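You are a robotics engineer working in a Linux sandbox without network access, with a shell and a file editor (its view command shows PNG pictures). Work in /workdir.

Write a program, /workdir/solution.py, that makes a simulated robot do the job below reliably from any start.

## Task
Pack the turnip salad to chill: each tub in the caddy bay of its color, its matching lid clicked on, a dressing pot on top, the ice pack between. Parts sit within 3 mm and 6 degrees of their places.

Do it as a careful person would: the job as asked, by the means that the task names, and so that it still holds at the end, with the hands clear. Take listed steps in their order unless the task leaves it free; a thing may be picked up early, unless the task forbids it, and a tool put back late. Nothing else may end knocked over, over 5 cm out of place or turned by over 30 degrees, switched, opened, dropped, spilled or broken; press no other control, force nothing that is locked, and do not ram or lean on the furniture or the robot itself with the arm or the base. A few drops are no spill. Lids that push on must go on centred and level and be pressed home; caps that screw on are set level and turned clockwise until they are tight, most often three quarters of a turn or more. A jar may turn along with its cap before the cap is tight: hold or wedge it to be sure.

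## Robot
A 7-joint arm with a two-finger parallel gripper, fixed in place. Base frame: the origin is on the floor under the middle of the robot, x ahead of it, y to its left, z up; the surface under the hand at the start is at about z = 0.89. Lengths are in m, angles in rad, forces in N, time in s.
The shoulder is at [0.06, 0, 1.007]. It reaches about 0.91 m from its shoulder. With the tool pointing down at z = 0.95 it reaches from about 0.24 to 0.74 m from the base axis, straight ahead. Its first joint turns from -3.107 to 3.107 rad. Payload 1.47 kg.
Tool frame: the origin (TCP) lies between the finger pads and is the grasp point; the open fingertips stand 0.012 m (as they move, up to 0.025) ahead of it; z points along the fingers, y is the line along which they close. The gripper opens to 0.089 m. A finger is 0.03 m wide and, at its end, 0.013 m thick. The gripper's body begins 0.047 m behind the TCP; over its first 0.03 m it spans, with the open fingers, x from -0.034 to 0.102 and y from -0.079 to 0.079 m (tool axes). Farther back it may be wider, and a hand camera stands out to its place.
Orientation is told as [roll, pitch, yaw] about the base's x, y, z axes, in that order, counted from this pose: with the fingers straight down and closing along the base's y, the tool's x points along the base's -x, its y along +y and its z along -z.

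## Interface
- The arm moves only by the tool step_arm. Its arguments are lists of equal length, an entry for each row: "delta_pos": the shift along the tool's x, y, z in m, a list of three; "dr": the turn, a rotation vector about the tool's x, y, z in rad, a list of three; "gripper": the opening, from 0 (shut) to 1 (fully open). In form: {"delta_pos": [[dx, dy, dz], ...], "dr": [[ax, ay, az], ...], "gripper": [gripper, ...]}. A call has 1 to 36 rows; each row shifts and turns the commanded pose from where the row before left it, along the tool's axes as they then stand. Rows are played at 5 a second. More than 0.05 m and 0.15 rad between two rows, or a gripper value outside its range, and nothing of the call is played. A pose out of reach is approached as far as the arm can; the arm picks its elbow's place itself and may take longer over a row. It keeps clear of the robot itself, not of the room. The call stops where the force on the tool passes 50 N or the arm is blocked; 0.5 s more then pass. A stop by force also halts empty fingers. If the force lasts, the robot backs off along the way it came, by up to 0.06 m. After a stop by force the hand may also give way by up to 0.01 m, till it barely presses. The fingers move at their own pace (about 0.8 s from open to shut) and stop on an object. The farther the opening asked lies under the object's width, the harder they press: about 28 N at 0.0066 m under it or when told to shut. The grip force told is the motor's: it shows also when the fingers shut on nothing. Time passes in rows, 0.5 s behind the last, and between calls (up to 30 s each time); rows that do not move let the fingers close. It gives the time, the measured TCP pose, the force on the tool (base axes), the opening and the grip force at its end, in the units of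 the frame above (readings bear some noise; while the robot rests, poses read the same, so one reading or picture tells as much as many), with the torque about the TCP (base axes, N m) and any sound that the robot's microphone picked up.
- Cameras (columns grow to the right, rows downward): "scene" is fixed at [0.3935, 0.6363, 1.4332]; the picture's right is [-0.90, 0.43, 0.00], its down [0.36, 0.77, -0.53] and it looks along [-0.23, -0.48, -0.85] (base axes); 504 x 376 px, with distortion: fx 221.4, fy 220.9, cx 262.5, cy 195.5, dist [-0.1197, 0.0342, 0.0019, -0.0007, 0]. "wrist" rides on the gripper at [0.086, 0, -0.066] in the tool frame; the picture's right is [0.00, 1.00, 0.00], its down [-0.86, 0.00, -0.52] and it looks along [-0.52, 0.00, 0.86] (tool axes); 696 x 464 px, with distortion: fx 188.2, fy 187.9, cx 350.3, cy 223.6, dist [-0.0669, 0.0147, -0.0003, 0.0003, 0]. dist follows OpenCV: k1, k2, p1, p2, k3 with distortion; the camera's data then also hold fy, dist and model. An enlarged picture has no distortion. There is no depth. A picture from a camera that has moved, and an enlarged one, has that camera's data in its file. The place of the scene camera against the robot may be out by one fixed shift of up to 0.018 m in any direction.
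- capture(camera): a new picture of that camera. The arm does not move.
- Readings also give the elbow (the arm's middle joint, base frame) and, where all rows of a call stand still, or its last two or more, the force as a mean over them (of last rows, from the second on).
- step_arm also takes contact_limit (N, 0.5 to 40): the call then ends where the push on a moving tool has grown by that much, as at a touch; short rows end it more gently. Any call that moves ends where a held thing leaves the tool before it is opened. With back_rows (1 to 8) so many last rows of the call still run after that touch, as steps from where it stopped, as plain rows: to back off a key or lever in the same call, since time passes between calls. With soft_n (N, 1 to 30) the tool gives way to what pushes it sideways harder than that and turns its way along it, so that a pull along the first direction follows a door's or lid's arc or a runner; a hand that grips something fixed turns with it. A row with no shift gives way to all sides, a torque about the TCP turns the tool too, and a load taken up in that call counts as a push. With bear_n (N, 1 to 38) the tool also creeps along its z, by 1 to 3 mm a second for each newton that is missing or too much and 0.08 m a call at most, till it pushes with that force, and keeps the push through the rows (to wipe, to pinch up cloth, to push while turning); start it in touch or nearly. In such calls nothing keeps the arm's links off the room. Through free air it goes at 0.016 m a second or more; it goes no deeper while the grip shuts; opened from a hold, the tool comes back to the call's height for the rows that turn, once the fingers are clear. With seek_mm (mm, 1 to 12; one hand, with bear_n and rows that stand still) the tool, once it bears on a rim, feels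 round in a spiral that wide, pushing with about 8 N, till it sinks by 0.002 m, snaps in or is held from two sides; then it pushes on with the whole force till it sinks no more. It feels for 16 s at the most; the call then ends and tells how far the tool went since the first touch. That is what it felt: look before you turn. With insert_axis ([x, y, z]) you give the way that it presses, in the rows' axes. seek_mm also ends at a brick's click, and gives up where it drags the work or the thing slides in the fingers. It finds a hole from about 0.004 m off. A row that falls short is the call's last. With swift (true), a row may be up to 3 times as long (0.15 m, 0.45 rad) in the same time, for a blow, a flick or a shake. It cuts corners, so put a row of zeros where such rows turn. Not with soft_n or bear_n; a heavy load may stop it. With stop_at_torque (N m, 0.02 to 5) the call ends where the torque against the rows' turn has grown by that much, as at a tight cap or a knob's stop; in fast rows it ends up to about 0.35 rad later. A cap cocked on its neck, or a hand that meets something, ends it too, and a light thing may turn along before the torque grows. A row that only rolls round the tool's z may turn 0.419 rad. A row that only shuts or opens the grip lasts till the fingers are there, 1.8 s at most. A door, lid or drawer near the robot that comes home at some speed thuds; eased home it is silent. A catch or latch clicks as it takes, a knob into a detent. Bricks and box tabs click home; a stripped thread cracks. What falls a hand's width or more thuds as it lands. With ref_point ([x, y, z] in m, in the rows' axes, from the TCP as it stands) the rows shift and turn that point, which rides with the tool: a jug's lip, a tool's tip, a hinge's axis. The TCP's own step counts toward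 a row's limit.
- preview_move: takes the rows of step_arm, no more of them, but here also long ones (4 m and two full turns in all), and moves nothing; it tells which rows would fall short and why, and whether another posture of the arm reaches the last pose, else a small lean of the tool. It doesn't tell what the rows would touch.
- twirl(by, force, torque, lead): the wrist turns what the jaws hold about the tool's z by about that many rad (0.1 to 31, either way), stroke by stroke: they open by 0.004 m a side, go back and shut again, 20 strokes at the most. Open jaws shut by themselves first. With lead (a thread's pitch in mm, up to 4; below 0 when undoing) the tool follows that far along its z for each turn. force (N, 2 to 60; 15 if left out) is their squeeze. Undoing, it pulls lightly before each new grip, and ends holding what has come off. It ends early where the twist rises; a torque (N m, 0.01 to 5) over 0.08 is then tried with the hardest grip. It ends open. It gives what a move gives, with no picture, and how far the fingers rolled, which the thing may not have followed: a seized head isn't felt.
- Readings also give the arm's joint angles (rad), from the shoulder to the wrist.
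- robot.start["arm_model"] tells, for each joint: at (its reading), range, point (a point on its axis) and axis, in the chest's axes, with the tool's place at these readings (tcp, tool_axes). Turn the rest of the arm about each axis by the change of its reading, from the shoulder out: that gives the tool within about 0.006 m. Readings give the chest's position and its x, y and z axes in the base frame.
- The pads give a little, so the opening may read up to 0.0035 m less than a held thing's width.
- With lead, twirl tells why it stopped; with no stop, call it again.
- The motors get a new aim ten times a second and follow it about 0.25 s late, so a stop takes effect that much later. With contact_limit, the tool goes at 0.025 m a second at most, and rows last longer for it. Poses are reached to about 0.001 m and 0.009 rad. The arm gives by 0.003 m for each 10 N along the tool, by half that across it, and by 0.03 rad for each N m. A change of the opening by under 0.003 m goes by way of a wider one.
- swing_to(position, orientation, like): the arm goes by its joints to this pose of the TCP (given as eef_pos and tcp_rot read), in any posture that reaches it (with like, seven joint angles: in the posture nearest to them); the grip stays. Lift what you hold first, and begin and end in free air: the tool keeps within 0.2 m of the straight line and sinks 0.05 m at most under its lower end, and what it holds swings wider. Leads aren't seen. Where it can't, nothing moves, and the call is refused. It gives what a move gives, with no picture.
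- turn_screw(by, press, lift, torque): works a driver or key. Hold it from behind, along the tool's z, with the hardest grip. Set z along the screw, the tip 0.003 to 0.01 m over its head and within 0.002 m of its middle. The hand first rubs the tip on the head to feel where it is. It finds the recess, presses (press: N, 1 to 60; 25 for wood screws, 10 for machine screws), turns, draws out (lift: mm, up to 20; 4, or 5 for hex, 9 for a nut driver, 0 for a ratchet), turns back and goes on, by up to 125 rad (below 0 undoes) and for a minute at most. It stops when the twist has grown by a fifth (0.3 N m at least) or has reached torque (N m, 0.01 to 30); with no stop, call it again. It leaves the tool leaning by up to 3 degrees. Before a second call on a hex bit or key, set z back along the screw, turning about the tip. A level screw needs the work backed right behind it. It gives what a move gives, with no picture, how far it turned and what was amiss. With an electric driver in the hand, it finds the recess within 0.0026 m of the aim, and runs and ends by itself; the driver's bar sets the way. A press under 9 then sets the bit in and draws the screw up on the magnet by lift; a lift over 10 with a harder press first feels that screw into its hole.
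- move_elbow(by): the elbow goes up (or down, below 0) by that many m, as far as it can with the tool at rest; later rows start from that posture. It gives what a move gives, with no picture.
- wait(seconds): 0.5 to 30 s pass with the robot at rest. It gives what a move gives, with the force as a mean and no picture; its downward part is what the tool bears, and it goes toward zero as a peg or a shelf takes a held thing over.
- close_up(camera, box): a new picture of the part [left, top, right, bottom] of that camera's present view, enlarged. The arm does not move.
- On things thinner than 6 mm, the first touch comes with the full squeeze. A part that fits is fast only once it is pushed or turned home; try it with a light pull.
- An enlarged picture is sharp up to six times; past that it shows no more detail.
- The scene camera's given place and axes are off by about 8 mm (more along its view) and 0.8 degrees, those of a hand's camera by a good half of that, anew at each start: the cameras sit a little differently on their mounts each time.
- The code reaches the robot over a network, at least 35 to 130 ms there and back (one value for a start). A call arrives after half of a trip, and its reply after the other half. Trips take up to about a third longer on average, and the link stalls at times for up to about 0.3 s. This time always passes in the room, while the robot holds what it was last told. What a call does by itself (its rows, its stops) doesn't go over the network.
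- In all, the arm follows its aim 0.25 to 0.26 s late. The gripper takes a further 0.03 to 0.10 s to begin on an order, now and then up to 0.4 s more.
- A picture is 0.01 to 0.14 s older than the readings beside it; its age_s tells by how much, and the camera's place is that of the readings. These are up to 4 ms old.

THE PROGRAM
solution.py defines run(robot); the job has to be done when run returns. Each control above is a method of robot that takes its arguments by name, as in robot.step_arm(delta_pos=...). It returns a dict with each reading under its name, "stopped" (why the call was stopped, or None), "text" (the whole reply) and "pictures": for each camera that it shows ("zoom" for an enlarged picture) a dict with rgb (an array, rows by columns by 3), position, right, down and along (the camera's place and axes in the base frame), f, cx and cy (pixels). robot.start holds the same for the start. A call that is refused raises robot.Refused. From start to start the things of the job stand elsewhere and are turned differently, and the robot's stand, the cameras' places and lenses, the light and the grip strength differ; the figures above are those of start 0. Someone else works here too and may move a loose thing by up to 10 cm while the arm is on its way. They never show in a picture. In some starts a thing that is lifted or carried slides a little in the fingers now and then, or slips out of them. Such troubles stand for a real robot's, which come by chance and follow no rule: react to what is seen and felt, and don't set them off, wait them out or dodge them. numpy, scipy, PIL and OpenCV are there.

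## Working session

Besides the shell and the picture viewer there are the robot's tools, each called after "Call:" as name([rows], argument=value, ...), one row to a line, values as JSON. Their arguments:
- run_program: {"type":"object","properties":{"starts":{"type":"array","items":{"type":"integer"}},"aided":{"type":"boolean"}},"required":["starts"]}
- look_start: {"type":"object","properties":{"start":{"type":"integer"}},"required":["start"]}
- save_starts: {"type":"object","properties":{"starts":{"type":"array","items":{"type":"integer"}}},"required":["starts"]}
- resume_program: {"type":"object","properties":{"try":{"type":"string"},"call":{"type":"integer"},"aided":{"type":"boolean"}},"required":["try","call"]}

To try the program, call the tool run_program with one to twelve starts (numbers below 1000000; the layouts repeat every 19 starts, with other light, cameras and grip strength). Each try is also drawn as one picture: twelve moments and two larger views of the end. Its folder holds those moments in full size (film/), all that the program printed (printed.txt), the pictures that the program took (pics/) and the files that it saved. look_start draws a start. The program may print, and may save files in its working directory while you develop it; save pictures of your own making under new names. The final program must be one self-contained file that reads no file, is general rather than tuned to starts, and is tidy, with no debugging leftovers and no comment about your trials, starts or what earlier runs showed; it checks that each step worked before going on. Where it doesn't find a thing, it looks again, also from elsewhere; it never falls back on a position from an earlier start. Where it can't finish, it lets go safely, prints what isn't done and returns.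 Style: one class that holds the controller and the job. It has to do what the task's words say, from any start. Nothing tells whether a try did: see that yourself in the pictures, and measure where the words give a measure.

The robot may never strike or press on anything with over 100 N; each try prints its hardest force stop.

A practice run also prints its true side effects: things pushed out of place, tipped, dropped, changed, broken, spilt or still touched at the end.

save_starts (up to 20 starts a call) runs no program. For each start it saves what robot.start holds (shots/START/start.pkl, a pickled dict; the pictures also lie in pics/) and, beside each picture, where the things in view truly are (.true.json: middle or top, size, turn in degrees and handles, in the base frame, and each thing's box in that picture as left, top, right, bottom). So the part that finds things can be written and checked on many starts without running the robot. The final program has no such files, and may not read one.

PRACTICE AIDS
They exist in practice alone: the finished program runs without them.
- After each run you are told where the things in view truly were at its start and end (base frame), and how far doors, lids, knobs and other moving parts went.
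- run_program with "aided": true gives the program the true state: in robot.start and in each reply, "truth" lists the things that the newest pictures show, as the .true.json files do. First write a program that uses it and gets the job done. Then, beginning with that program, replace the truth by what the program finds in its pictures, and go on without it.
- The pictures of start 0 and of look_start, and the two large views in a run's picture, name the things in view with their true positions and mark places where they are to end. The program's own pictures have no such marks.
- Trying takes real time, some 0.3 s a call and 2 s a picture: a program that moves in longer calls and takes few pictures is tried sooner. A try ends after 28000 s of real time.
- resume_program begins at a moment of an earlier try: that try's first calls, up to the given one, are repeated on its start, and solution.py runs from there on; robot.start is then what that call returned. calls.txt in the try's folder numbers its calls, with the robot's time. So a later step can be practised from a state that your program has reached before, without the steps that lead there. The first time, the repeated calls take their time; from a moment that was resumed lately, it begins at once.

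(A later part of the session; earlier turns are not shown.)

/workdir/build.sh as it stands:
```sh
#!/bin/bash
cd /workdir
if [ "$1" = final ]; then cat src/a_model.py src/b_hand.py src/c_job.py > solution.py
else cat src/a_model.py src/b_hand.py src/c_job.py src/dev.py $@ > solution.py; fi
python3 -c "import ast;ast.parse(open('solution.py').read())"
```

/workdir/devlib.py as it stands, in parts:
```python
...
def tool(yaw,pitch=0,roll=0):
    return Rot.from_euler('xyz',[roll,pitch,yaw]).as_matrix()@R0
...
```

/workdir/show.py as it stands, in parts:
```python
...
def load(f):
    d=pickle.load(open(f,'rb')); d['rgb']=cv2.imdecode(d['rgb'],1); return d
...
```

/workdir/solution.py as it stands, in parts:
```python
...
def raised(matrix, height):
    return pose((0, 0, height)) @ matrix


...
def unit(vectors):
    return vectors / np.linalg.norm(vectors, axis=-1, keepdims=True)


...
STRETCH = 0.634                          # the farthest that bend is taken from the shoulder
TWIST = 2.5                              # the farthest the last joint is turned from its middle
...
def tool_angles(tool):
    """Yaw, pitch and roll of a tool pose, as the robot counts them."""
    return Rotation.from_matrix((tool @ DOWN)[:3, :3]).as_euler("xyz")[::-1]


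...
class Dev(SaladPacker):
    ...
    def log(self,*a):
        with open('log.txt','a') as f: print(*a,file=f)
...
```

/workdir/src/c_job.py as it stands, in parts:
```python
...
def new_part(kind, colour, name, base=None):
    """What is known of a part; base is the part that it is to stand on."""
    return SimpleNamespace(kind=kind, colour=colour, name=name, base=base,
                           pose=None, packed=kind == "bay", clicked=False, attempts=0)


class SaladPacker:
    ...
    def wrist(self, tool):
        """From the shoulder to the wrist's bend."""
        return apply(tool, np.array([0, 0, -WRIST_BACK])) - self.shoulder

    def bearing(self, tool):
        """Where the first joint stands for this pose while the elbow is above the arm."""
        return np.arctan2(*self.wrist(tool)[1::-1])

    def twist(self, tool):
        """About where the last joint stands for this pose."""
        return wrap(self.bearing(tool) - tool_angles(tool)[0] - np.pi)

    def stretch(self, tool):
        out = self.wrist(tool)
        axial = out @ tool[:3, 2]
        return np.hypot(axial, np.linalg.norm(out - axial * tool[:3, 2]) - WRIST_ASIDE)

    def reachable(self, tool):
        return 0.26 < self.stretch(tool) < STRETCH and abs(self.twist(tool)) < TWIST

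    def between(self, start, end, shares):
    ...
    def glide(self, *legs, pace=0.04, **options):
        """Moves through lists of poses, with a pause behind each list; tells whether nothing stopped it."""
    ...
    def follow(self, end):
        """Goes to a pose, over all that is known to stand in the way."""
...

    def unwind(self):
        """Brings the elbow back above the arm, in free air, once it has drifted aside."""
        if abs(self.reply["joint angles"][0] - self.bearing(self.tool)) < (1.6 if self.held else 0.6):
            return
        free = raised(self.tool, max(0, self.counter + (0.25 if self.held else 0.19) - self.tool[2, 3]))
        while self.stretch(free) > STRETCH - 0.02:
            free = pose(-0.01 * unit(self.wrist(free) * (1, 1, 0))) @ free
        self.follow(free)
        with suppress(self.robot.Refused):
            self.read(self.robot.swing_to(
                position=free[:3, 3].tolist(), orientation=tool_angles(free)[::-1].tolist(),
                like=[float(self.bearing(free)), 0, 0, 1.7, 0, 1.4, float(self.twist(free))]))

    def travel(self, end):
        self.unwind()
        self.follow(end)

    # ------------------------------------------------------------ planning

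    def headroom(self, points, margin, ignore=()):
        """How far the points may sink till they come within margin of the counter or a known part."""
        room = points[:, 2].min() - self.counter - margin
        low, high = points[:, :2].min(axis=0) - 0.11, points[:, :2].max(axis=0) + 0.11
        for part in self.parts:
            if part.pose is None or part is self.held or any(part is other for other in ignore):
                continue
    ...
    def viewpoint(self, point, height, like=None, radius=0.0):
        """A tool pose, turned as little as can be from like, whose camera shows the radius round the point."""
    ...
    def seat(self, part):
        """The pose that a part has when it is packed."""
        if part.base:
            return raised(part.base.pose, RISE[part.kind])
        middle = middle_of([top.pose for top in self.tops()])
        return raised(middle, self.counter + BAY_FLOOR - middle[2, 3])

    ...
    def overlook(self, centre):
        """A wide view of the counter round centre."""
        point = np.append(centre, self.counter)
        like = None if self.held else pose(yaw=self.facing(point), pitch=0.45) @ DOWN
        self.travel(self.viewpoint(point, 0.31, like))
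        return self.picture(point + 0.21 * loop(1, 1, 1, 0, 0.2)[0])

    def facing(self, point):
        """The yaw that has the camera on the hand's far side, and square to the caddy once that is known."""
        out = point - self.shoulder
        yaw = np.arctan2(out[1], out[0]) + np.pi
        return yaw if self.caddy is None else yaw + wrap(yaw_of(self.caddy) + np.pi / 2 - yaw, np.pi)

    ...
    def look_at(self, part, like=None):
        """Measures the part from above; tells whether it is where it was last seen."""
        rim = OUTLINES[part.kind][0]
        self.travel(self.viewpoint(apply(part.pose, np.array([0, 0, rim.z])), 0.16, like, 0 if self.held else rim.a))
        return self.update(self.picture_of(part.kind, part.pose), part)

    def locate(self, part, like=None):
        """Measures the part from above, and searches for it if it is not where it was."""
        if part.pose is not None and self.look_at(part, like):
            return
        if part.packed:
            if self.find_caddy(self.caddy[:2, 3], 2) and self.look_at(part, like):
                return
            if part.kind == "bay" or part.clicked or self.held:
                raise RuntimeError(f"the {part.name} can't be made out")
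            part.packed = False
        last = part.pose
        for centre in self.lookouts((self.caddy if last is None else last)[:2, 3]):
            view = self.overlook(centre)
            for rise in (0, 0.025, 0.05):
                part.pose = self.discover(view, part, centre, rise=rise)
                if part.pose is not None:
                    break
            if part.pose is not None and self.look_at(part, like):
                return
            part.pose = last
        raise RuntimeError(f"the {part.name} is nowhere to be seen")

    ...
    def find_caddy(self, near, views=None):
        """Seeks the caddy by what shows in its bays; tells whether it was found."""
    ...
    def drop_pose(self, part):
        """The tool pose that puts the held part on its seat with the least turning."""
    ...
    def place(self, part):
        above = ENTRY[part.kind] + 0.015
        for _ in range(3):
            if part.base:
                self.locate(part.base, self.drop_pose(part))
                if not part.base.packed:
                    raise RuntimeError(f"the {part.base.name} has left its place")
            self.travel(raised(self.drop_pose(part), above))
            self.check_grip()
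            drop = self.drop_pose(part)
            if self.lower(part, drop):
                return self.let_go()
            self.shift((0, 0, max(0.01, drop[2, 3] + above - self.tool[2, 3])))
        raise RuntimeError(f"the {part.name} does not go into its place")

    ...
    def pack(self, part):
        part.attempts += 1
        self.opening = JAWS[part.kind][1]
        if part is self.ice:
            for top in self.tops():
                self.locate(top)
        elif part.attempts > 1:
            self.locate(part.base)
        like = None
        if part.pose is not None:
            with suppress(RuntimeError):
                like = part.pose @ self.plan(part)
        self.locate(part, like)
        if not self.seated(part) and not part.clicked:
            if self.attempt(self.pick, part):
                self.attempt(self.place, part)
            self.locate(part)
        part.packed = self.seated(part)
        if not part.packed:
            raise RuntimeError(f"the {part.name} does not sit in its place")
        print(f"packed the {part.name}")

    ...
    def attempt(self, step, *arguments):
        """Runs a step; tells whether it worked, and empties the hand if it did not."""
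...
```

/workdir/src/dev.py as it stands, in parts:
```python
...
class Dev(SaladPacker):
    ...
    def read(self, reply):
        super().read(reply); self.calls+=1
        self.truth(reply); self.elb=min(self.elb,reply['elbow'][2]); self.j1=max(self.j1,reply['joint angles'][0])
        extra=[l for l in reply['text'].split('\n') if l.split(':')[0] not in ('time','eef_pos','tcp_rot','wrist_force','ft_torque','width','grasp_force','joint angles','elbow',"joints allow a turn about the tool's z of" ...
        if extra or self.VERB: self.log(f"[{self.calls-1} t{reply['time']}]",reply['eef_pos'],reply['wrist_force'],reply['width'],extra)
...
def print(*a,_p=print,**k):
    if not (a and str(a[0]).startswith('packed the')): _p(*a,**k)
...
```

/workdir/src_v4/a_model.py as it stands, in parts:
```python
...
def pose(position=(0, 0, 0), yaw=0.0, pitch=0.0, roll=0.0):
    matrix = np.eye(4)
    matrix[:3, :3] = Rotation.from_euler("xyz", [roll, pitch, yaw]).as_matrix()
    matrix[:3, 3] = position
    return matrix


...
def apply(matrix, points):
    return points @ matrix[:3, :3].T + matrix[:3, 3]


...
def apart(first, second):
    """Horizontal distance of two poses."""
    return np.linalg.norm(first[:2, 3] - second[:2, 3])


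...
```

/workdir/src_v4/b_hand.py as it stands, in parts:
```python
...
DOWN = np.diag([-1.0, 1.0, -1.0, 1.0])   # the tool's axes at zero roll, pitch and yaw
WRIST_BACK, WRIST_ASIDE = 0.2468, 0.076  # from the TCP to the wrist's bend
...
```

```bash
cd /workdir; python3 - <<'EOF'
import pickle,glob,numpy as np
for f in sorted(glob.glob('runs/019_start115/p0[0-3]*.pkl'))[8:34]:
    d=pickle.load(open(f,'rb')); r=d['reply']
    print(f[-8:],d['call'],r['eef_pos'],np.round(r['tcp_rot'],2),np.round(r['joint angles'],2),np.round(r['elbow'],2),d['held'],d['why'][-3:])
EOF
```

```text
p008.pkl 18 [0.6293, 0.1165, 1.1071] [-0.    0.45 -2.28] [ 1.1   0.19 -1.12  1.65  0.56  1.15 -1.01] [0.14 0.05 1.29] None ['prepare', 'survey', 'overlook']
p009.pkl 22 [0.5341, 0.2032, 1.0401] [-0.    0.45 -2.28] [ 0.   -0.16  0.31  2.13  0.39  0.81 -0.77] [0.06 0.02 1.3 ] None ['locate', 'look_at', 'picture_of']
p010.pkl 24 [0.2699, 0.4694, 1.0384] [-0.    0.   -0.74] [ 0.49  0.16  0.72  1.69 -0.11  1.34 -1.17] [0.12 0.07 1.29] None ['locate', 'look_at', 'picture_of']
p011.pkl 28 [0.2138, 0.5186, 0.9801] [-0.    0.   -0.74] [ 1.19  0.23  0.11  1.71 -0.02  1.2  -1.1 ] [0.1  0.11 1.28] None ['spy', 'pick', 'picture_of']
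p012.pkl 35 [0.2795, 0.4611, 1.0399] [ 0.01 -0.   -0.74] [ 1.06  0.1   0.07  1.71 -0.01  1.32 -1.27] [0.1  0.07 1.29] red tub ['locate', 'look_at', 'picture_of']
p013.pkl 37 [0.2782, 0.4613, 1.1355] [ 0.01 -0.   -0.74] [ 1.05  0.14  0.09  1.38 -0.02  1.61 -1.26] [0.1  0.08 1.29] red tub ['pack', 'locate', 'overlook']
p014.pkl 39 [0.2664, 0.4838, 1.1374] [ 0.01 -0.   -0.74] [ 1.08  0.21  0.11  1.29 -0.03  1.63 -1.22] [0.11 0.1  1.28] red tub ['pack', 'locate', 'overlook']
p015.pkl 41 [0.6371, 0.0645, 1.1345] [ 0.   -0.   -1.79] [ 0.37  0.5  -0.45  0.91  0.21  1.76 -1.34] [0.24 0.04 1.24] red tub ['pack', 'locate', 'overlook']
p016.pkl 43 [0.2843, 0.4368, 1.1365] [ 0.   -0.   -1.79] [ 1.04  0.08  0.06  1.46 -0.01  1.6  -0.25] [0.09 0.07 1.3 ] red tub ['pack', 'locate', 'overlook']
p017.pkl 45 [0.1512, 0.5117, 1.1353] [ 0.   -0.   -1.79] [ 1.31  0.19  0.1   1.32 -0.02  1.63  0.06] [0.08 0.11 1.29] red tub ['pack', 'locate', 'overlook']
p018.pkl 47 [0.1512, 0.3583, 1.1371] [ 0.   -0.   -1.79] [ 1.24 -0.34  0.07  1.89  0.02  1.59 -0.05] [ 0.04 -0.04  1.3 ] red tub ['pack', 'locate', 'overlook']
p019.pkl 49 [0.0835, 0.537, 1.1339] [ 0.   -0.   -1.79] [ 1.34  0.27  0.25  1.23 -0.07  1.66  0.22] [0.08 0.13 1.28] red tub ['pack', 'locate', 'overlook']
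p020.pkl 51 [0.6342, 0.0164, 1.1394] [ 0.   -0.   -2.05] [ 0.36  0.5  -0.58  0.93  0.26  1.77 -1.19] [0.24 0.04 1.24] red tub ['pack', 'locate', 'overlook']
p021.pkl 53 [0.2985, 0.4791, 1.1327] [ 0.   -0.   -2.05] [ 1.27  0.26 -0.2   1.25  0.04  1.65 -0.02] [0.11 0.12 1.28] red tub ['pack', 'locate', 'overlook']
p022.pkl 55 [0.5644, 0.2191, 1.1389] [ 0.   -0.   -2.05] [ 0.71  0.34 -0.42  1.13  0.13  1.7  -0.76] [0.18 0.08 1.27] red tub ['pack', 'locate', 'overlook']
p023.pkl 57 [-0.1793, 0.5168, 1.1336] [ 0.   -0.   -2.05] [ 1.72  0.45  0.46  0.99 -0.2   1.74  1.01] [0.01 0.16 1.25] red tub ['pack', 'locate', 'overlook']
p024.pkl 60 [0.6016, -0.2168, 1.1365] [ 0.01  0.   -2.32] [ 2.2  -0.8  -1.72  0.83 -0.89  1.96 -0.86] [ 0.23 -0.15  1.2 ] red tub ['pack', 'locate', 'overlook']
p025.pkl 63 [0.0296, 0.3848, 1.1367] [ 0.01  0.   -2.32] [ 1.38 -0.29  0.22  1.84  0.06  1.59  0.77] [ 0.04 -0.03  1.3 ] red tub ['pack', 'locate', 'overlook']
p026.pkl 65 [0.4484, 0.006, 1.1375] [ 0.01  0.   -2.32] [ 1.3  -0.57 -0.88  1.82 -0.44  1.69 -0.39] [ 0.06 -0.14  1.27] red tub ['pack', 'locate', 'overlook']
p027.pkl 67 [0.2036, 0.3378, 1.1339] [ 0.01  0.   -2.32] [ 1.41 -0.35 -0.18  1.91 -0.07  1.58  0.41] [ 0.06 -0.05  1.3 ] red tub ['pack', 'locate', 'overlook']
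p028.pkl 69 [0.3975, 0.1539, 1.1381] [ 0.01  0.   -2.32] [ 1.3  -0.45 -0.64  1.88 -0.27  1.63 -0.13] [ 0.06 -0.09  1.29] red tub ['pack', 'locate', 'overlook']
p029.pkl 71 [-0.1462, 0.3618, 1.1358] [ 0.01  0.   -2.32] [ 2.23 -0.18 -0.13  1.74 -0.02  1.58  1.28] [0.07 0.   1.31] red tub ['pack', 'locate', 'overlook']
p030.pkl 78 [0.336, 0.5299, 1.0411] [ 0.    0.   -0.79] [ 0.58  0.53  0.76  1.24 -0.36  1.49 -1.06] [0.19 0.13 1.24] None ['locate', 'look_at', 'picture_of']
p031.pkl 80 [0.28, 0.5834, 0.9822] [ 0.   -0.   -0.78] [ 0.74  0.65  0.74  1.24 -0.43  1.4  -0.92] [0.19 0.17 1.22] None ['spy', 'pick', 'picture_of']
p032.pkl 89 [0.3396, 0.5228, 1.0391] [-0.    0.   -0.78] [ 0.54  0.53  0.78  1.26 -0.36  1.49 -1.07] [0.19 0.12 1.24] green tub ['locate', 'look_at', 'picture_of']
p033.pkl 91 [0.3232, 0.5076, 1.1368] [-0.    0.   -1.04] [ 0.67  0.52  0.74  0.96 -0.34  1.78 -0.83] [0.18 0.14 1.24] green tub ['pack', 'locate', 'overlook']
```

```bash
cd /workdir; rm -f runs/019_*/p*.pkl; rm -rf runs/019_*/pics; ./build.sh; cat > t20.py <<'EOF'
import pickle,glob,numpy as np,sys
exec(open('src/a_model.py').read()+open('src/b_hand.py').read())
sh=np.array([0.06,0,1.007])
for run in sorted(glob.glob('runs/01[56]_start*')):
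    rows=[]
    for f in sorted(glob.glob(run+'/p[0-9]*.pkl')):
        d=pickle.load(open(f,'rb')); r=d['reply']
        T=pose(r['eef_pos'],*r['tcp_rot'][::-1])@DOWN; w=apply(T,np.array([0,0,-WRIST_BACK]))-sh
        rows.append((np.hypot(*w[:2]),np.arctan2(w[1],w[0]),np.hypot(*(T[:2,3]-sh[:2])),r['elbow'][2],w[0],w[1],d['held'] is not None))
    a=np.array(rows); db=np.abs(np.diff(a[:,1]))
    # least distance of the straight wrist path from the axis
    m=min(np.linalg.norm(a[i,4:6]+np.linspace(0,1,30)[:,None]*(a[i+1,4:6]-a[i,4:6]),axis=1).min() for i in range(len(a)-1))
    held=a[1:,6]>0
    print(run[5:],'wrist r min %.3f path %.3f tcp r min %.3f'%(a[:,0].min(),m,a[:,2].min()),'bearing %.2f..%.2f'%(a[:,1].min(),a[:,1].max()),'steps',np.sort(db)[-3:].round(2),'held',db[held].max().round(2),'elb',a[:,3].min().round(2))
EOF
python3 t20.py
```

```text
015_start11 wrist r min 0.203 path 0.203 tcp r min 0.234 bearing -0.18..1.71 steps [1.3  1.35 1.89] held 1.35 elb 1.18
015_start13 wrist r min 0.252 path 0.252 tcp r min 0.295 bearing -0.11..1.69 steps [0.99 1.16 1.68] held 1.16 elb 1.22
015_start14 wrist r min 0.310 path 0.310 tcp r min 0.311 bearing -0.19..1.32 steps [0.97 1.17 1.37] held 1.17 elb 1.15
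015_start15 wrist r min 0.236 path 0.236 tcp r min 0.265 bearing -0.09..1.68 steps [1.03 1.21 1.77] held 1.21 elb 1.19
015_start16 wrist r min 0.309 path 0.309 tcp r min 0.375 bearing -0.00..1.39 steps [0.93 1.01 1.36] held 1.01 elb 1.14
015_start17 wrist r min 0.309 path 0.309 tcp r min 0.339 bearing -0.06..1.55 steps [1.   1.12 1.5 ] held 1.12 elb 1.15
015_start2 wrist r min 0.308 path 0.308 tcp r min 0.326 bearing 0.04..1.61 steps [0.91 1.06 1.51] held 1.06 elb 1.18
015_start3 wrist r min 0.253 path 0.253 tcp r min 0.273 bearing -0.08..1.71 steps [1.2  1.21 1.73] held 1.2 elb 1.21
015_start4 wrist r min 0.303 path 0.303 tcp r min 0.319 bearing -0.10..1.47 steps [0.98 1.15 1.55] held 1.15 elb 1.15
015_start5 wrist r min 0.363 path 0.361 tcp r min 0.380 bearing 0.11..1.55 steps [1.13 1.37 1.37] held 0.99 elb 1.17
015_start6 wrist r min 0.255 path 0.255 tcp r min 0.272 bearing -0.11..1.61 steps [1.43 1.7  1.71] held 1.2 elb 1.19
015_start9 wrist r min 0.358 path 0.358 tcp r min 0.379 bearing 0.02..1.49 steps [0.96 1.02 1.38] held 1.02 elb 1.16
016_start10 wrist r min 0.417 path 0.409 tcp r min 0.428 bearing 0.01..1.29 steps [0.86 0.94 1.21] held 0.94 elb 1.13
016_start100 wrist r min 0.357 path 0.357 tcp r min 0.387 bearing 0.11..1.55 steps [0.89 0.98 1.37] held 0.98 elb 1.17
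016_start101 wrist r min 0.263 path 0.263 tcp r min 0.298 bearing -0.08..1.62 steps [1.14 1.18 1.68] held 1.18 elb 1.19
016_start16 wrist r min 0.363 path 0.363 tcp r min 0.375 bearing -0.00..1.39 steps [0.93 1.02 1.35] held 1.02 elb 1.15
016_start18 wrist r min 0.358 path 0.354 tcp r min 0.391 bearing -0.04..1.44 steps [0.95 1.09 1.38] held 1.09 elb 1.16
016_start19 wrist r min 0.248 path 0.248 tcp r min 0.277 bearing -0.12..1.61 steps [1.16 1.24 1.72] held 1.24 elb 1.17
016_start2 wrist r min 0.309 path 0.309 tcp r min 0.336 bearing 0.06..1.61 steps [0.92 1.06 1.52] held 1.06 elb 1.18
016_start24 wrist r min 0.361 path 0.361 tcp r min 0.383 bearing 0.10..1.54 steps [0.87 0.99 1.38] held 0.99 elb 1.16
016_start31 wrist r min 0.257 path 0.257 tcp r min 0.285 bearing -0.17..1.59 steps [1.17 1.33 1.65] held 1.33 elb 1.16
016_start4 wrist r min 0.302 path 0.302 tcp r min 0.327 bearing -0.10..1.48 steps [1.01 1.16 1.55] held 1.16 elb 1.15
016_start6 wrist r min 0.262 path 0.261 tcp r min 0.284 bearing -0.10..1.60 steps [1.12 1.19 1.7 ] held 1.19 elb 1.19
016_start8 wrist r min 0.396 path 0.394 tcp r min 0.408 bearing 0.06..1.39 steps [1.08 1.27 1.28] held 1.0 elb 1.15
```

```bash
cd /workdir; python3 - <<'EOF'
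p='src/c_job.py'; s=open(p).read()
old=s[s.index('    def unwind(self):'):s.index('    # ------------------------------------------------------------ planning')]
new='''    def aloft(self, tool):
        """A pose in reach near this one that is well above the parts."""
        free = raised(tool, max(0, self.counter + (0.25 if self.held else 0.19) - tool[2, 3]))
        while self.stretch(free) > STRETCH - 0.02:
            free = pose(-0.01 * unit(self.wrist(free) * (1, 1, 0))) @ free
        return free

    def unwind(self):
        """Brings the elbow back above the arm, in free air, once it has drifted aside."""
        if abs(self.reply["joint angles"][0] - self.bearing(self.tool)) < (1.6 if self.held else 0.6):
            return
        free = self.aloft(self.tool)
        self.follow(free)
        with suppress(self.robot.Refused):
            self.read(self.robot.swing_to(
                position=free[:3, 3].tolist(), orientation=tool_angles(free)[::-1].tolist(),
                like=[float(self.bearing(free)), 0, 0, 1.7, 0, 1.4, float(self.twist(free))]))

    def travel(self, end):
        """Goes to a pose; to a far one in hops round the shoulder, which a straight line would pass too near."""
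        self.unwind()
        while abs(turn := self.bearing(end) - self.bearing(self.tool)) > 1.5:
            self.follow(self.aloft(pose(self.shoulder, turn / 2) @ pose(-self.shoulder) @ self.tool))
            self.unwind()
        self.follow(end)

'''
s=s.replace(old,new)
old='''        return 0.26 < self.stretch(tool) < STRETCH and abs(self.twist(tool)) < TWIST
'''
new='''        return (0.26 < self.stretch(tool) < STRETCH and np.linalg.norm(self.wrist(tool)[:2]) > 0.19
                and abs(self.twist(tool)) < TWIST)
'''
assert old in s; s=s.replace(old,new)
open(p,'w').write(s)
EOF
cat > src/t_search.py <<'EOF'

# test: the whole search with an empty hand, for a part that does not exist
class Search(Dev):
    def discover(self, view, part, *a, **k):
        if part.name=='ghost':
            self.log('  ghost view',np.round(self.reply['eef_pos'],2),np.round(self.reply['joint angles'],1),np.round(self.reply['elbow'],2)) if k.get('rise')==0 else None
            return None
        return super().discover(view,part,*a,**k)
    def prepare(self):
        super().prepare()
        g=new_part('pot','white','ghost'); g.pose=pose((*(self.tubs['red'].pose[:2,3]*0.8),self.counter))
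        self.attempt(self.locate,g)
def print(*a,_p=print,**k):
    _p(*a,**k)
def run(robot):
    Search(robot).run()
EOF
./build.sh src/t_search.py; sed -n '/^def print/,$p' solution.py | head -5
```

```text
def print(*a,_p=print,**k):
    if not (a and str(a[0]).startswith('packed the')): _p(*a,**k)
def run(robot):
    Dev(robot).run()
```

Call:
run_program(starts=[201,242], aided=true)

```text
start 201: the program ran to its end; ended at 489 s after 354 calls; force stops 0; side effects: none; picture: runs/020_start201/film.png
truly, at the start (base frame, m): stoneware caddy middle [0.334, 0.253, 0.905], turned -45.0 degrees; red salad tub middle [0.098, 0.402, 0.92], turned -44.0 degrees; dressing pot middle [0.148, 0.314, 0.913], turned -46.0 degrees; yellow salad tub middle [0.074, 0.561, 0.92], turned -45.0 degrees; dressing pot middle [0.182, 0.346, 0.913], turned -46.0 degrees; green salad tub middle [0.164, 0.466, 0.92], turned -46.0 degrees; dressing pot middle [0.216, 0.379, 0.913], turned -46.0 degrees; blue salad tub middle [0.007, 0.497, 0.92], turned -47.0 degrees; dressing pot middle [0.25, 0.411, 0.913], turned -46.0 degrees; ice pack middle [0.478, 0.109, 0.937], turned 43.0 degrees; red tub lid middle [0.672, -0.03, 0.904], turned -48.0 degrees; yellow tub lid middle [0.603, -0.094, 0.904], turned -47.0 degrees; green tub lid middle [0.511, 0.004, 0.904], turned -46.0 degrees; blue tub lid middle [0.58, 0.068, 0.904], turned -45.0 degrees; lid tray middle [0.57, 0.01, 0.896], turned -47.0 degrees
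truly, at the end (base frame, m): stoneware caddy middle [0.334, 0.253, 0.905], turned -45.0 degrees; red salad tub middle [0.337, 0.333, 0.925], turned -45.0 degrees; dressing pot middle [0.332, 0.174, 0.973], turned -76.0 degrees; yellow salad tub middle [0.415, 0.256, 0.925], turned -45.0 degrees; dressing pot middle [0.415, 0.256, 0.973], turned -76.0 degrees; green salad tub middle [0.255, 0.251, 0.925], turned -45.0 degrees; dressing pot middle [0.338, 0.332, 0.973], turned -76.0 degrees; blue salad tub middle [0.332, 0.174, 0.925], turned -45.0 degrees; dressing pot middle [0.255, 0.252, 0.973], turned -46.0 degrees; ice pack middle [0.335, 0.253, 0.942], turned 135.0 degrees; red tub lid middle [0.337, 0.333, 0.954], turned -45.0 degrees; yellow tub lid middle [0.415, 0.256, 0.954], turned -45.0 degrees; green tub lid middle [0.255, 0.251, 0.954], turned -45.0 degrees; blue tub lid middle [0.332, 0.174, 0.954], turned -44.0 degrees; sponge middle [0.622, 0.212, 0.906]; lid tray middle [0.57, 0.01, 0.896], turned -47.0 degrees
truly, parts that move: processor speed dial turns from 0 (shut) to 100 (open) degrees: 0 at the start, 0 to 0 on the way, 0 at the end
the arm stopped on its way: out of reach
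everything is packed

start 242: the program ran to its end; ended at 616 s after 444 calls; force stops 0; side effects: none; picture: runs/020_start242/film.png
truly, at the start (base frame, m): stoneware caddy middle [0.511, 0.217, 0.905], turned -45.0 degrees; red salad tub middle [0.273, 0.383, 0.92], turned -44.0 degrees; dressing pot middle [0.325, 0.295, 0.913], turned -46.0 degrees; yellow salad tub middle [0.247, 0.541, 0.92], turned -45.0 degrees; dressing pot middle [0.358, 0.327, 0.913], turned -46.0 degrees; green salad tub middle [0.339, 0.447, 0.92], turned -46.0 degrees; dressing pot middle [0.392, 0.36, 0.913], turned -46.0 degrees; blue salad tub middle [0.182, 0.476, 0.92], turned -47.0 degrees; dressing pot middle [0.426, 0.393, 0.913], turned -46.0 degrees; ice pack middle [0.652, 0.082, 0.937], turned 46.0 degrees; red tub lid middle [0.852, -0.048, 0.904], turned -45.0 degrees; yellow tub lid middle [0.786, -0.115, 0.904], turned -44.0 degrees; green tub lid middle [0.69, -0.021, 0.904], turned -43.0 degrees; blue tub lid middle [0.755, 0.047, 0.904], turned -42.0 degrees; tub tray middle [0.283, 0.438, 0.896], turned -46.0 degrees; processor speed dial middle [0.275, 0.663, 0.948], turned to 0.0 degrees (shut 0.0, open 100.0)
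truly, at the end (base frame, m): stoneware caddy middle [0.511, 0.217, 0.905], turned -45.0 degrees; red salad tub middle [0.514, 0.297, 0.925], turned -45.0 degrees; dressing pot middle [0.513, 0.297, 0.973], turned -46.0 degrees; yellow salad tub middle [0.591, 0.221, 0.925], turned -45.0 degrees; dressing pot middle [0.592, 0.22, 0.973], turned -75.0 degrees; green salad tub middle [0.432, 0.216, 0.925], turned -45.0 degrees; dressing pot middle [0.433, 0.215, 0.973], turned -75.0 degrees; blue salad tub middle [0.509, 0.138, 0.925], turned -45.0 degrees; dressing pot middle [0.51, 0.138, 0.973], turned -76.0 degrees; ice pack middle [0.512, 0.217, 0.942], turned 135.0 degrees; red tub lid middle [0.514, 0.297, 0.954], turned -45.0 degrees; yellow tub lid middle [0.591, 0.221, 0.954], turned -45.0 degrees; green tub lid middle [0.432, 0.216, 0.954], turned -45.0 degrees; blue tub lid middle [0.509, 0.138, 0.954], turned -45.0 degrees; sponge middle [0.799, 0.177, 0.906]; lid tray middle [0.748, -0.012, 0.896], turned -44.0 degrees
truly, parts that move: processor speed dial turns from 0 (shut) to 100 (open) degrees: 0 at the start, 0 to 0 on the way, 0 at the end; safety pin slides from 0 (shut) to 5 (open) mm: -0 at the start, -0 to -0 on the way, -0 at the end
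the ghost is nowhere to be seen
everything is packed
```

```bash
cd /workdir; for r in 201 242; do grep -v -E "discover|update|grip|lower|snap" runs/020_start$r/log.txt | cut -c1-240 | sed -n '3,/red tub True/p' | head -48; done
```

```text
  sights 20
  calib [ 4.78  4.37  3.78 10.3  -3.19  5.11  0.31] [0.3  0.64 0.89]
  unwind [ 1.04 -0.63 -0.88  2.1  -0.25  1.09 -0.55] [-0.11 -0.33 -0.02  2.09  0.38  1.13 -1.03] 7.1 
  unwind [ 0.16 -0.97  0.56  2.4   0.57  1.18 -0.27] [ 1.03 -0.76  0.03  2.44 -0.11  1.03  0.3 ] 3.1 
STEP locate ice pack True call 33 t 63.5 cpu 21 elb 1.21 j1 1.24
  unwind [ 0.9  -0.77 -0.68  2.48 -0.31  0.9  -0.36] [-0.31 -0.61  0.28  2.36  0.55  1.11 -1.02] 3.5 
  unwind [ 0.2  -0.74  0.59  2.33  0.81  1.31 -1.23] [ 0.51 -0.64  0.4   2.35  0.64  1.17 -1.09] 2.1 
[39 t76.2] [0.0456, 0.3044, 1.0401] [-0.4, -0.1, -0.3] 0.0888 ["out of reach, approached as far as the arm can: row 11 (row 11: the arm would meet the robot's body; short by 0.008 m and 0.07 rad)"]
TROUBLE call 40 t 77.4: the arm stopped on its way: out of reach
STEP locate ghost False call 40 t 77.4 cpu 22 elb 1.21 j1 1.92
STEP prepare  True call 40 t 77.4 cpu 22 elb 1.21 j1 1.92
STEP pack red tub True call 60 t 104.4 cpu 26 elb 1.21 j1 1.92
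  unwind [ 1.21 -0.54 -0.7   2.18 -0.27  0.96 -0.17] [-0.13 -0.42  0.38  2.17  0.44  1.01 -0.71] 7.1 
  unwind [ 0.14 -0.69  0.76  2.21  0.48  1.02 -0.06] [ 1.56 -0.47 -0.32  2.22 -0.41  1.    0.62] 6.5 
  unwind [ 2.08 -0.76 -1.71  1.34 -0.52  1.26 -0.56] [-0.38  0.34  0.27  1.35  0.28  1.2  -0.99] 8.1 
STEP locate ice pack True call 26 t 54.2 cpu 16 elb 1.22 j1 2.08
  unwind [ 0.1   0.02  0.69  1.83  0.37  1.   -0.96] [ 0.1   0.02  0.69  1.82  0.37  1.01 -0.96] 2.5 
  unwind [ 0.47 -1.12  0.81  2.68  0.46  1.08  0.62] [ 1.45 -0.74  0.04  2.44 -0.41  1.31  1.3 ] 4.2 
  ghost view [0.18 0.27 1.1 ] [ 1.6 -1.  -0.2  2.5 -0.4  1.3  0.8] [ 0.08 -0.21  1.21]
  ghost view [0.26 0.39 1.1 ] [ 1.6 -0.5 -0.4  2.2 -0.5  1.   0.7] [ 0.09 -0.09  1.29]
  ghost view [ 0.69 -0.03  1.1 ] [ 2.1 -0.8 -1.6  1.3 -0.6  1.3 -0.5] [ 0.21 -0.17  1.21]
  unwind [ 2.06 -0.82 -1.62  1.34 -0.61  1.3  -0.51] [-0.33  0.32  0.2   1.36  0.32  1.21 -1.01] 4.5 
  ghost view [0.28 0.27 1.1 ] [ 0.  -1.   0.5  2.4  0.6  1.2 -0.4] [-0.17  0.02  1.2 ]
  unwind [ 0.02 -1.02  0.54  2.43  0.64  1.25 -0.44] [ 0.91 -0.82  0.01  2.47 -0.06  1.04  0.16] 2.8 
  ghost view [0.14 0.35 1.1 ] [ 1.  -0.8  0.4  2.4  0.1  1.1  0.5] [-0.05 -0.13  1.25]
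  ghost view [0.12 0.22 1.1 ] [ 1.  -1.   0.4  2.4 -0.1  1.6  1.3] [-0.07 -0.17  1.21]
  unwind [ 1.03 -0.98  0.41  2.4  -0.1   1.55  1.29] [ 1.71 -0.85  0.04  2.38 -0.41  1.68  1.71] 2.6 
  ghost view [0.25 0.54 1.1 ] [ 1.8  0.  -0.5  1.8 -0.3  1.   0.6] [0.08 0.06 1.3 ]
  unwind [ 1.38  0.01 -0.94  1.79 -0.26  0.96  0.63] [ 1.38  0.   -0.94  1.8  -0.26  0.96  0.63] 2.8 
  ghost view [ 0.64 -0.13  1.1 ] [ 1.8 -0.6 -1.7  1.5 -0.3  1.2 -0.8] [ 0.14 -0.16  1.24]
  unwind [ 1.77 -0.61 -1.73  1.47 -0.27  1.24 -0.82] [ 1.77 -0.61 -1.73  1.48 -0.27  1.24 -0.82] 1.1 
  ghost view [0.46 0.4  1.11] [ 1.5 -0.  -0.7  1.8 -0.1  0.9  0. ] [0.09 0.02 1.3 ]
  unwind [ 1.48 -0.05 -0.67  1.84 -0.05  0.89  0.04] [ 0.74 -0.04  0.05  1.84 -0.01  0.89  0.02] 3.5 
  ghost view [0.63 0.08 1.1 ] [ 0.4  0.1 -0.4  1.7  0.4  1.1 -0.9] [0.13 0.01 1.3 ]
  ghost view [0.01 0.58 1.1 ] [ 1.3  0.2  0.5  1.6 -0.5  1.2  1.2] [0.06 0.1  1.29]
  ghost view [ 0.55 -0.36  1.1 ] [-0.4  0.6 -0.8  0.9  0.9  1.8 -1.7] [ 0.24 -0.12  1.22]
  ghost view [0.19 0.38 1.1 ] [ 0.8 -0.6  0.4  2.3  0.1  1.   0.4] [-0.05 -0.08  1.27]
  ghost view [ 0.48 -0.11  1.11] [ 0.7 -0.6 -0.9  2.1 -0.1  1.2 -0.9] [-0.01 -0.12  1.27]
  unwind [ 0.67 -0.57 -0.87  2.07 -0.07  1.19 -0.93] [-0.2  -0.33 -0.22  2.06  0.36  1.24 -1.28] 2.8 
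  ghost view [0.34 0.29 1.11] [-0.  -0.8  0.6  2.3  0.6  1.1 -0.4] [-0.11  0.03  1.25]
  unwind [-0.02 -0.77  0.58  2.32  0.58  1.1  -0.44] [ 0.56 -0.62  0.18  2.35  0.16  0.96 -0.1 ] 2.5 
  ghost view [0.47 0.05 1.1 ] [ 0.5 -0.5 -0.4  2.2  0.1  1.  -0.7] [-0.03 -0.06  1.28]
  ghost view [0.01 0.41 1.1 ] [ 1.  -0.6  0.7  2.2 -0.   1.1  0.9] [-0.03 -0.08  1.28]
  unwind [ 1.01 -0.55  0.68  2.16 -0.01  1.14  0.88] [ 1.85 -0.4   0.04  2.14 -0.41  1.22  1.21] 2.7 
  unwind [ 1.26 -0.5  -0.58  2.11 -0.72  1.4   1.46] [ 0.49 -0.4  -0.    2.14 -0.44  1.23  1.24] 3.4 
  ghost view [ 0.41 -0.28  1.1 ] [ 0.9 -1.  -1.1  1.8 -0.5  1.5 -1. ] [-0.05 -0.21  1.19]
TROUBLE call 95 t 172.3: the ghost is nowhere to be seen
STEP locate ghost False call 95 t 172.3 cpu 20 elb 1.17 j1 2.08
STEP prepare  True call 95 t 172.3 cpu 20 elb 1.17 j1 2.08
  unwind [ 0.91 -0.98 -1.13  1.82 -0.51  1.52 -0.95] [-0.53 -0.12 -0.35  1.83  0.41  1.48 -1.7 ] 3.8 
  unwind [ 0.21 -0.22  0.61  2.02  0.12  1.31 -1.6 ] [ 0.98 -0.18 -0.08  1.9  -0.02  1.42 -1.48] 3.1 
STEP pack red tub True call 122 t 210.4 cpu 24 elb 1.17 j1 2.08
```

```bash
cd /workdir; python3 - <<'EOF'
p='src/c_job.py'; s=open(p).read()
def rep(old,new):
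    global s
    assert s.count(old)==1,old; s=s.replace(old,new)
rep('''        """A wide view of the counter round centre."""
        point = np.append(centre, self.counter)
        like = None if self.held else pose(yaw=self.facing(point), pitch=0.45) @ DOWN
        self.travel(self.viewpoint(point, 0.31, like))
''','''        """A wide view of the counter round centre, from as near above it as the empty hand gets."""
        point = np.append(centre, self.counter)
        with suppress(RuntimeError):
            self.travel(self.viewpoint(point, 0.31, pose(yaw=self.facing(point), pitch=0.45) @ DOWN))
''')
rep('''        """Measures the part from above, and searches for it if it is not where it was."""
        if part.pose is not None and self.look_at(part, like):
            return
        if part.packed:
            if self.find_caddy(self.caddy[:2, 3], 2) and self.look_at(part, like):
                return
            if part.kind == "bay" or part.clicked or self.held:
''','''        """Measures the part from above; if it is not where it was, an empty hand searches for it."""
        if part.pose is not None and self.look_at(part, like):
            return
        if self.held:
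            raise RuntimeError(f"the {part.name} does not show where it was")
        if part.packed:
            if self.find_caddy(self.caddy[:2, 3], 2) and self.look_at(part, like):
                return
            if part.kind == "bay" or part.clicked:
''')
rep('''                self.locate(part.base, self.drop_pose(part))
                if not part.base.packed:
                    raise RuntimeError(f"the {part.base.name} has left its place")
''','''                self.locate(part.base, self.drop_pose(part))
''')
rep('''        elif part.attempts > 1:
            self.locate(part.base)
''','')
rep('''            if self.attempt(self.pick, part):
                self.attempt(self.place, part)
            self.locate(part)
''','''            missed = self.attempt(self.pick, part) and not self.attempt(self.place, part)
            self.locate(part)
            if missed and part.base and apart(part.pose, part.base.pose) > 0.07:
                self.locate(part.base)
''')
open(p,'w').write(s)
EOF
sed -n '/    def pack(self/,/    def next_part/p' src/c_job.py
```

```text
    def pack(self, part):
        part.attempts += 1
        self.opening = JAWS[part.kind][1]
        if part is self.ice:
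            for top in self.tops():
                self.locate(top)
        like = None
        if part.pose is not None:
            with suppress(RuntimeError):
                like = part.pose @ self.plan(part)
        self.locate(part, like)
        if not self.seated(part) and not part.clicked:
            missed = self.attempt(self.pick, part) and not self.attempt(self.place, part)
            self.locate(part)
            if missed and part.base and apart(part.pose, part.base.pose) > 0.07:
                self.locate(part.base)
        part.packed = self.seated(part)
        if not part.packed:
            raise RuntimeError(f"the {part.name} does not sit in its place")
        print(f"packed the {part.name}")

    def inspect(self):
        """Looks once more at the packed parts that lie loose on top."""
        for part in (*self.pots.values(), self.ice):
            if part.packed:
                self.locate(part)
                part.packed = self.seated(part)

    def next_part(self):
```

```bash
cd /workdir; cat > src/t_fault.py <<'EOF'

# test: faults at the first attempt of some parts
class Fault(Dev):
    def lower(self, part, drop):
        plan={'red tub':((0.0,0.006,0.024),0.0),'yellow lid':((0,0,0.006),0.0),'blue lid':((0.004,0.004,0.011),0.15),'pot for the red lid':((0.0,0.0,0.012),0)}
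        if part.name in plan and part.attempts==1:
            d,a=plan[part.name]; seat=drop@self.grip
            self.glide([seat@pose(d,a)@np.linalg.inv(self.grip)],contact_limit=3); self.log('FAULT',part.name); return True
        return super().lower(part,drop)
    def place(self, part):
        plan={'green tub':(0.04,-0.03,0.1),'green lid':(-0.05,0.03,-0.15)}
        if part.name in plan and part.attempts==1:
            x,y,a=plan[part.name]; c=self.caddy@pose((x,y,0),a)@np.linalg.inv(self.caddy)
            for p in self.parts:
                if p.packed: p.pose=c@p.pose
            self.caddy=c@self.caddy; self.log('SHIFTED belief',part.name)
        super().place(part)
def run(robot):
    Fault(robot).run()
EOF
./build.sh src/t_fault.py
```

```text
(no output)
```

Call:
run_program(starts=[136,159], aided=true)

```text
start 136: the program ran to its end; ended at 682 s after 482 calls; force stops 0; side effects: none; picture: runs/021_start136/film.png
truly, at the start (base frame, m): stoneware caddy middle [0.334, 0.323, 0.905], turned -45.0 degrees; red salad tub middle [0.091, 0.488, 0.92], turned -42.0 degrees; dressing pot middle [0.145, 0.402, 0.913], turned -44.0 degrees; yellow salad tub middle [0.06, 0.646, 0.92], turned -43.0 degrees; dressing pot middle [0.177, 0.436, 0.913], turned -44.0 degrees; green salad tub middle [0.154, 0.555, 0.92], turned -44.0 degrees; dressing pot middle [0.21, 0.47, 0.913], turned -44.0 degrees; blue salad tub middle [-0.004, 0.579, 0.92], turned -45.0 degrees; dressing pot middle [0.243, 0.504, 0.913], turned -44.0 degrees; ice pack middle [0.481, 0.157, 0.937], turned 51.0 degrees; red tub lid middle [0.693, 0.046, 0.904], turned -40.0 degrees; yellow tub lid middle [0.634, -0.027, 0.904], turned -39.0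 degrees; green tub lid middle [0.529, 0.058, 0.904], turned -38.0 degrees; blue tub lid middle [0.588, 0.131, 0.904], turned -37.0 degrees; tub tray middle [0.099, 0.544, 0.896], turned -44.0 degrees
truly, at the end (base frame, m): stoneware caddy middle [0.334, 0.323, 0.905], turned -45.0 degrees; red salad tub middle [0.338, 0.404, 0.925], turned -45.0 degrees; dressing pot middle [0.255, 0.323, 0.973], turned -74.0 degrees; yellow salad tub middle [0.415, 0.326, 0.925], turned -45.0 degrees; dressing pot middle [0.415, 0.326, 0.973], turned -74.0 degrees; green salad tub middle [0.255, 0.322, 0.925], turned -45.0 degrees; dressing pot middle [0.331, 0.242, 0.973], turned -74.0 degrees; blue salad tub middle [0.332, 0.243, 0.925], turned -45.0 degrees; dressing pot middle [0.338, 0.404, 0.973], turned -33.0 degrees; ice pack middle [0.335, 0.323, 0.942], turned 134.0 degrees; red tub lid middle [0.338, 0.404, 0.954], turned -45.0 degrees; yellow tub lid middle [0.415, 0.326, 0.954], turned -45.0 degrees; green tub lid middle [0.255, 0.322, 0.954], turned -45.0 degrees; blue tub lid middle [0.332, 0.243, 0.954], turned -45.0 degrees; sponge middle [0.622, 0.283, 0.906]; lid tray middle [0.586, 0.072, 0.896], turned -39.0 degrees
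truly, parts that move: processor speed dial turns from 0 (shut) to 100 (open) degrees: 0 at the start, 0 to 0 on the way, 0 at the end
the green bay does not show where it was
the green tub does not sit in its place
the yellow lid does not sit in its place
the green tub does not show where it was
the green lid does not sit in its place
the blue lid does not sit in its place
the blue lid has moved
the blue lid does not sit in its place
everything is packed

start 159: the program ran to its end; ended at 631 s after 448 calls; force stops 0; side effects: none; picture: runs/021_start159/film.png
truly, at the start (base frame, m): stoneware caddy middle [0.503, 0.288, 0.905], turned -43.0 degrees; red salad tub middle [0.286, 0.448, 0.92], turned -43.0 degrees; dressing pot middle [0.339, 0.36, 0.913], turned -45.0 degrees; yellow salad tub middle [0.259, 0.605, 0.92], turned -44.0 degrees; dressing pot middle [0.372, 0.394, 0.913], turned -45.0 degrees; green salad tub middle [0.351, 0.513, 0.92], turned -45.0 degrees; dressing pot middle [0.405, 0.427, 0.913], turned -45.0 degrees; blue salad tub middle [0.194, 0.54, 0.92], turned -46.0 degrees; dressing pot middle [0.439, 0.46, 0.913], turned -45.0 degrees; ice pack middle [0.654, 0.148, 0.937], turned 46.0 degrees; red tub lid middle [0.854, 0.018, 0.904], turned -45.0 degrees; yellow tub lid middle [0.789, -0.049, 0.904], turned -44.0 degrees; green tub lid middle [0.692, 0.045, 0.904], turned -43.0 degrees; blue tub lid middle [0.758, 0.112, 0.904], turned -42.0 degrees; tub tray middle [0.295, 0.504, 0.896], turned -45.0 degrees
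truly, at the end (base frame, m): stoneware caddy middle [0.503, 0.288, 0.905], turned -43.0 degrees; red salad tub middle [0.503, 0.368, 0.925], turned -43.0 degrees; dressing pot middle [0.503, 0.368, 0.973], turned -48.0 degrees; yellow salad tub middle [0.582, 0.294, 0.925], turned -42.0 degrees; dressing pot middle [0.504, 0.209, 0.973], turned -79.0 degrees; green salad tub middle [0.424, 0.283, 0.925], turned -43.0 degrees; dressing pot middle [0.424, 0.284, 0.973], turned -45.0 degrees; blue salad tub middle [0.504, 0.209, 0.925], turned -43.0 degrees; dressing pot middle [0.582, 0.294, 0.973], turned -75.0 degrees; ice pack middle [0.503, 0.288, 0.942], turned 137.0 degrees; red tub lid middle [0.503, 0.368, 0.954], turned -43.0 degrees; yellow tub lid middle [0.582, 0.294, 0.954], turned -42.0 degrees; green tub lid middle [0.424, 0.283, 0.954], turned -43.0 degrees; blue tub lid middle [0.504, 0.209, 0.954], turned -43.0 degrees; sponge middle [0.799, 0.248, 0.906]; lid tray middle [0.751, 0.054, 0.896], turned -44.0 degrees
truly, parts that move: processor speed dial turns from 0 (shut) to 100 (open) degrees: 0 at the start, 0 to 0 on the way, 0 at the end
the green bay does not show where it was
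the green tub does not sit in its place
the yellow lid does not sit in its place
the green tub does not show where it was
the green lid does not sit in its place
the blue lid does not sit in its place
everything is packed
```

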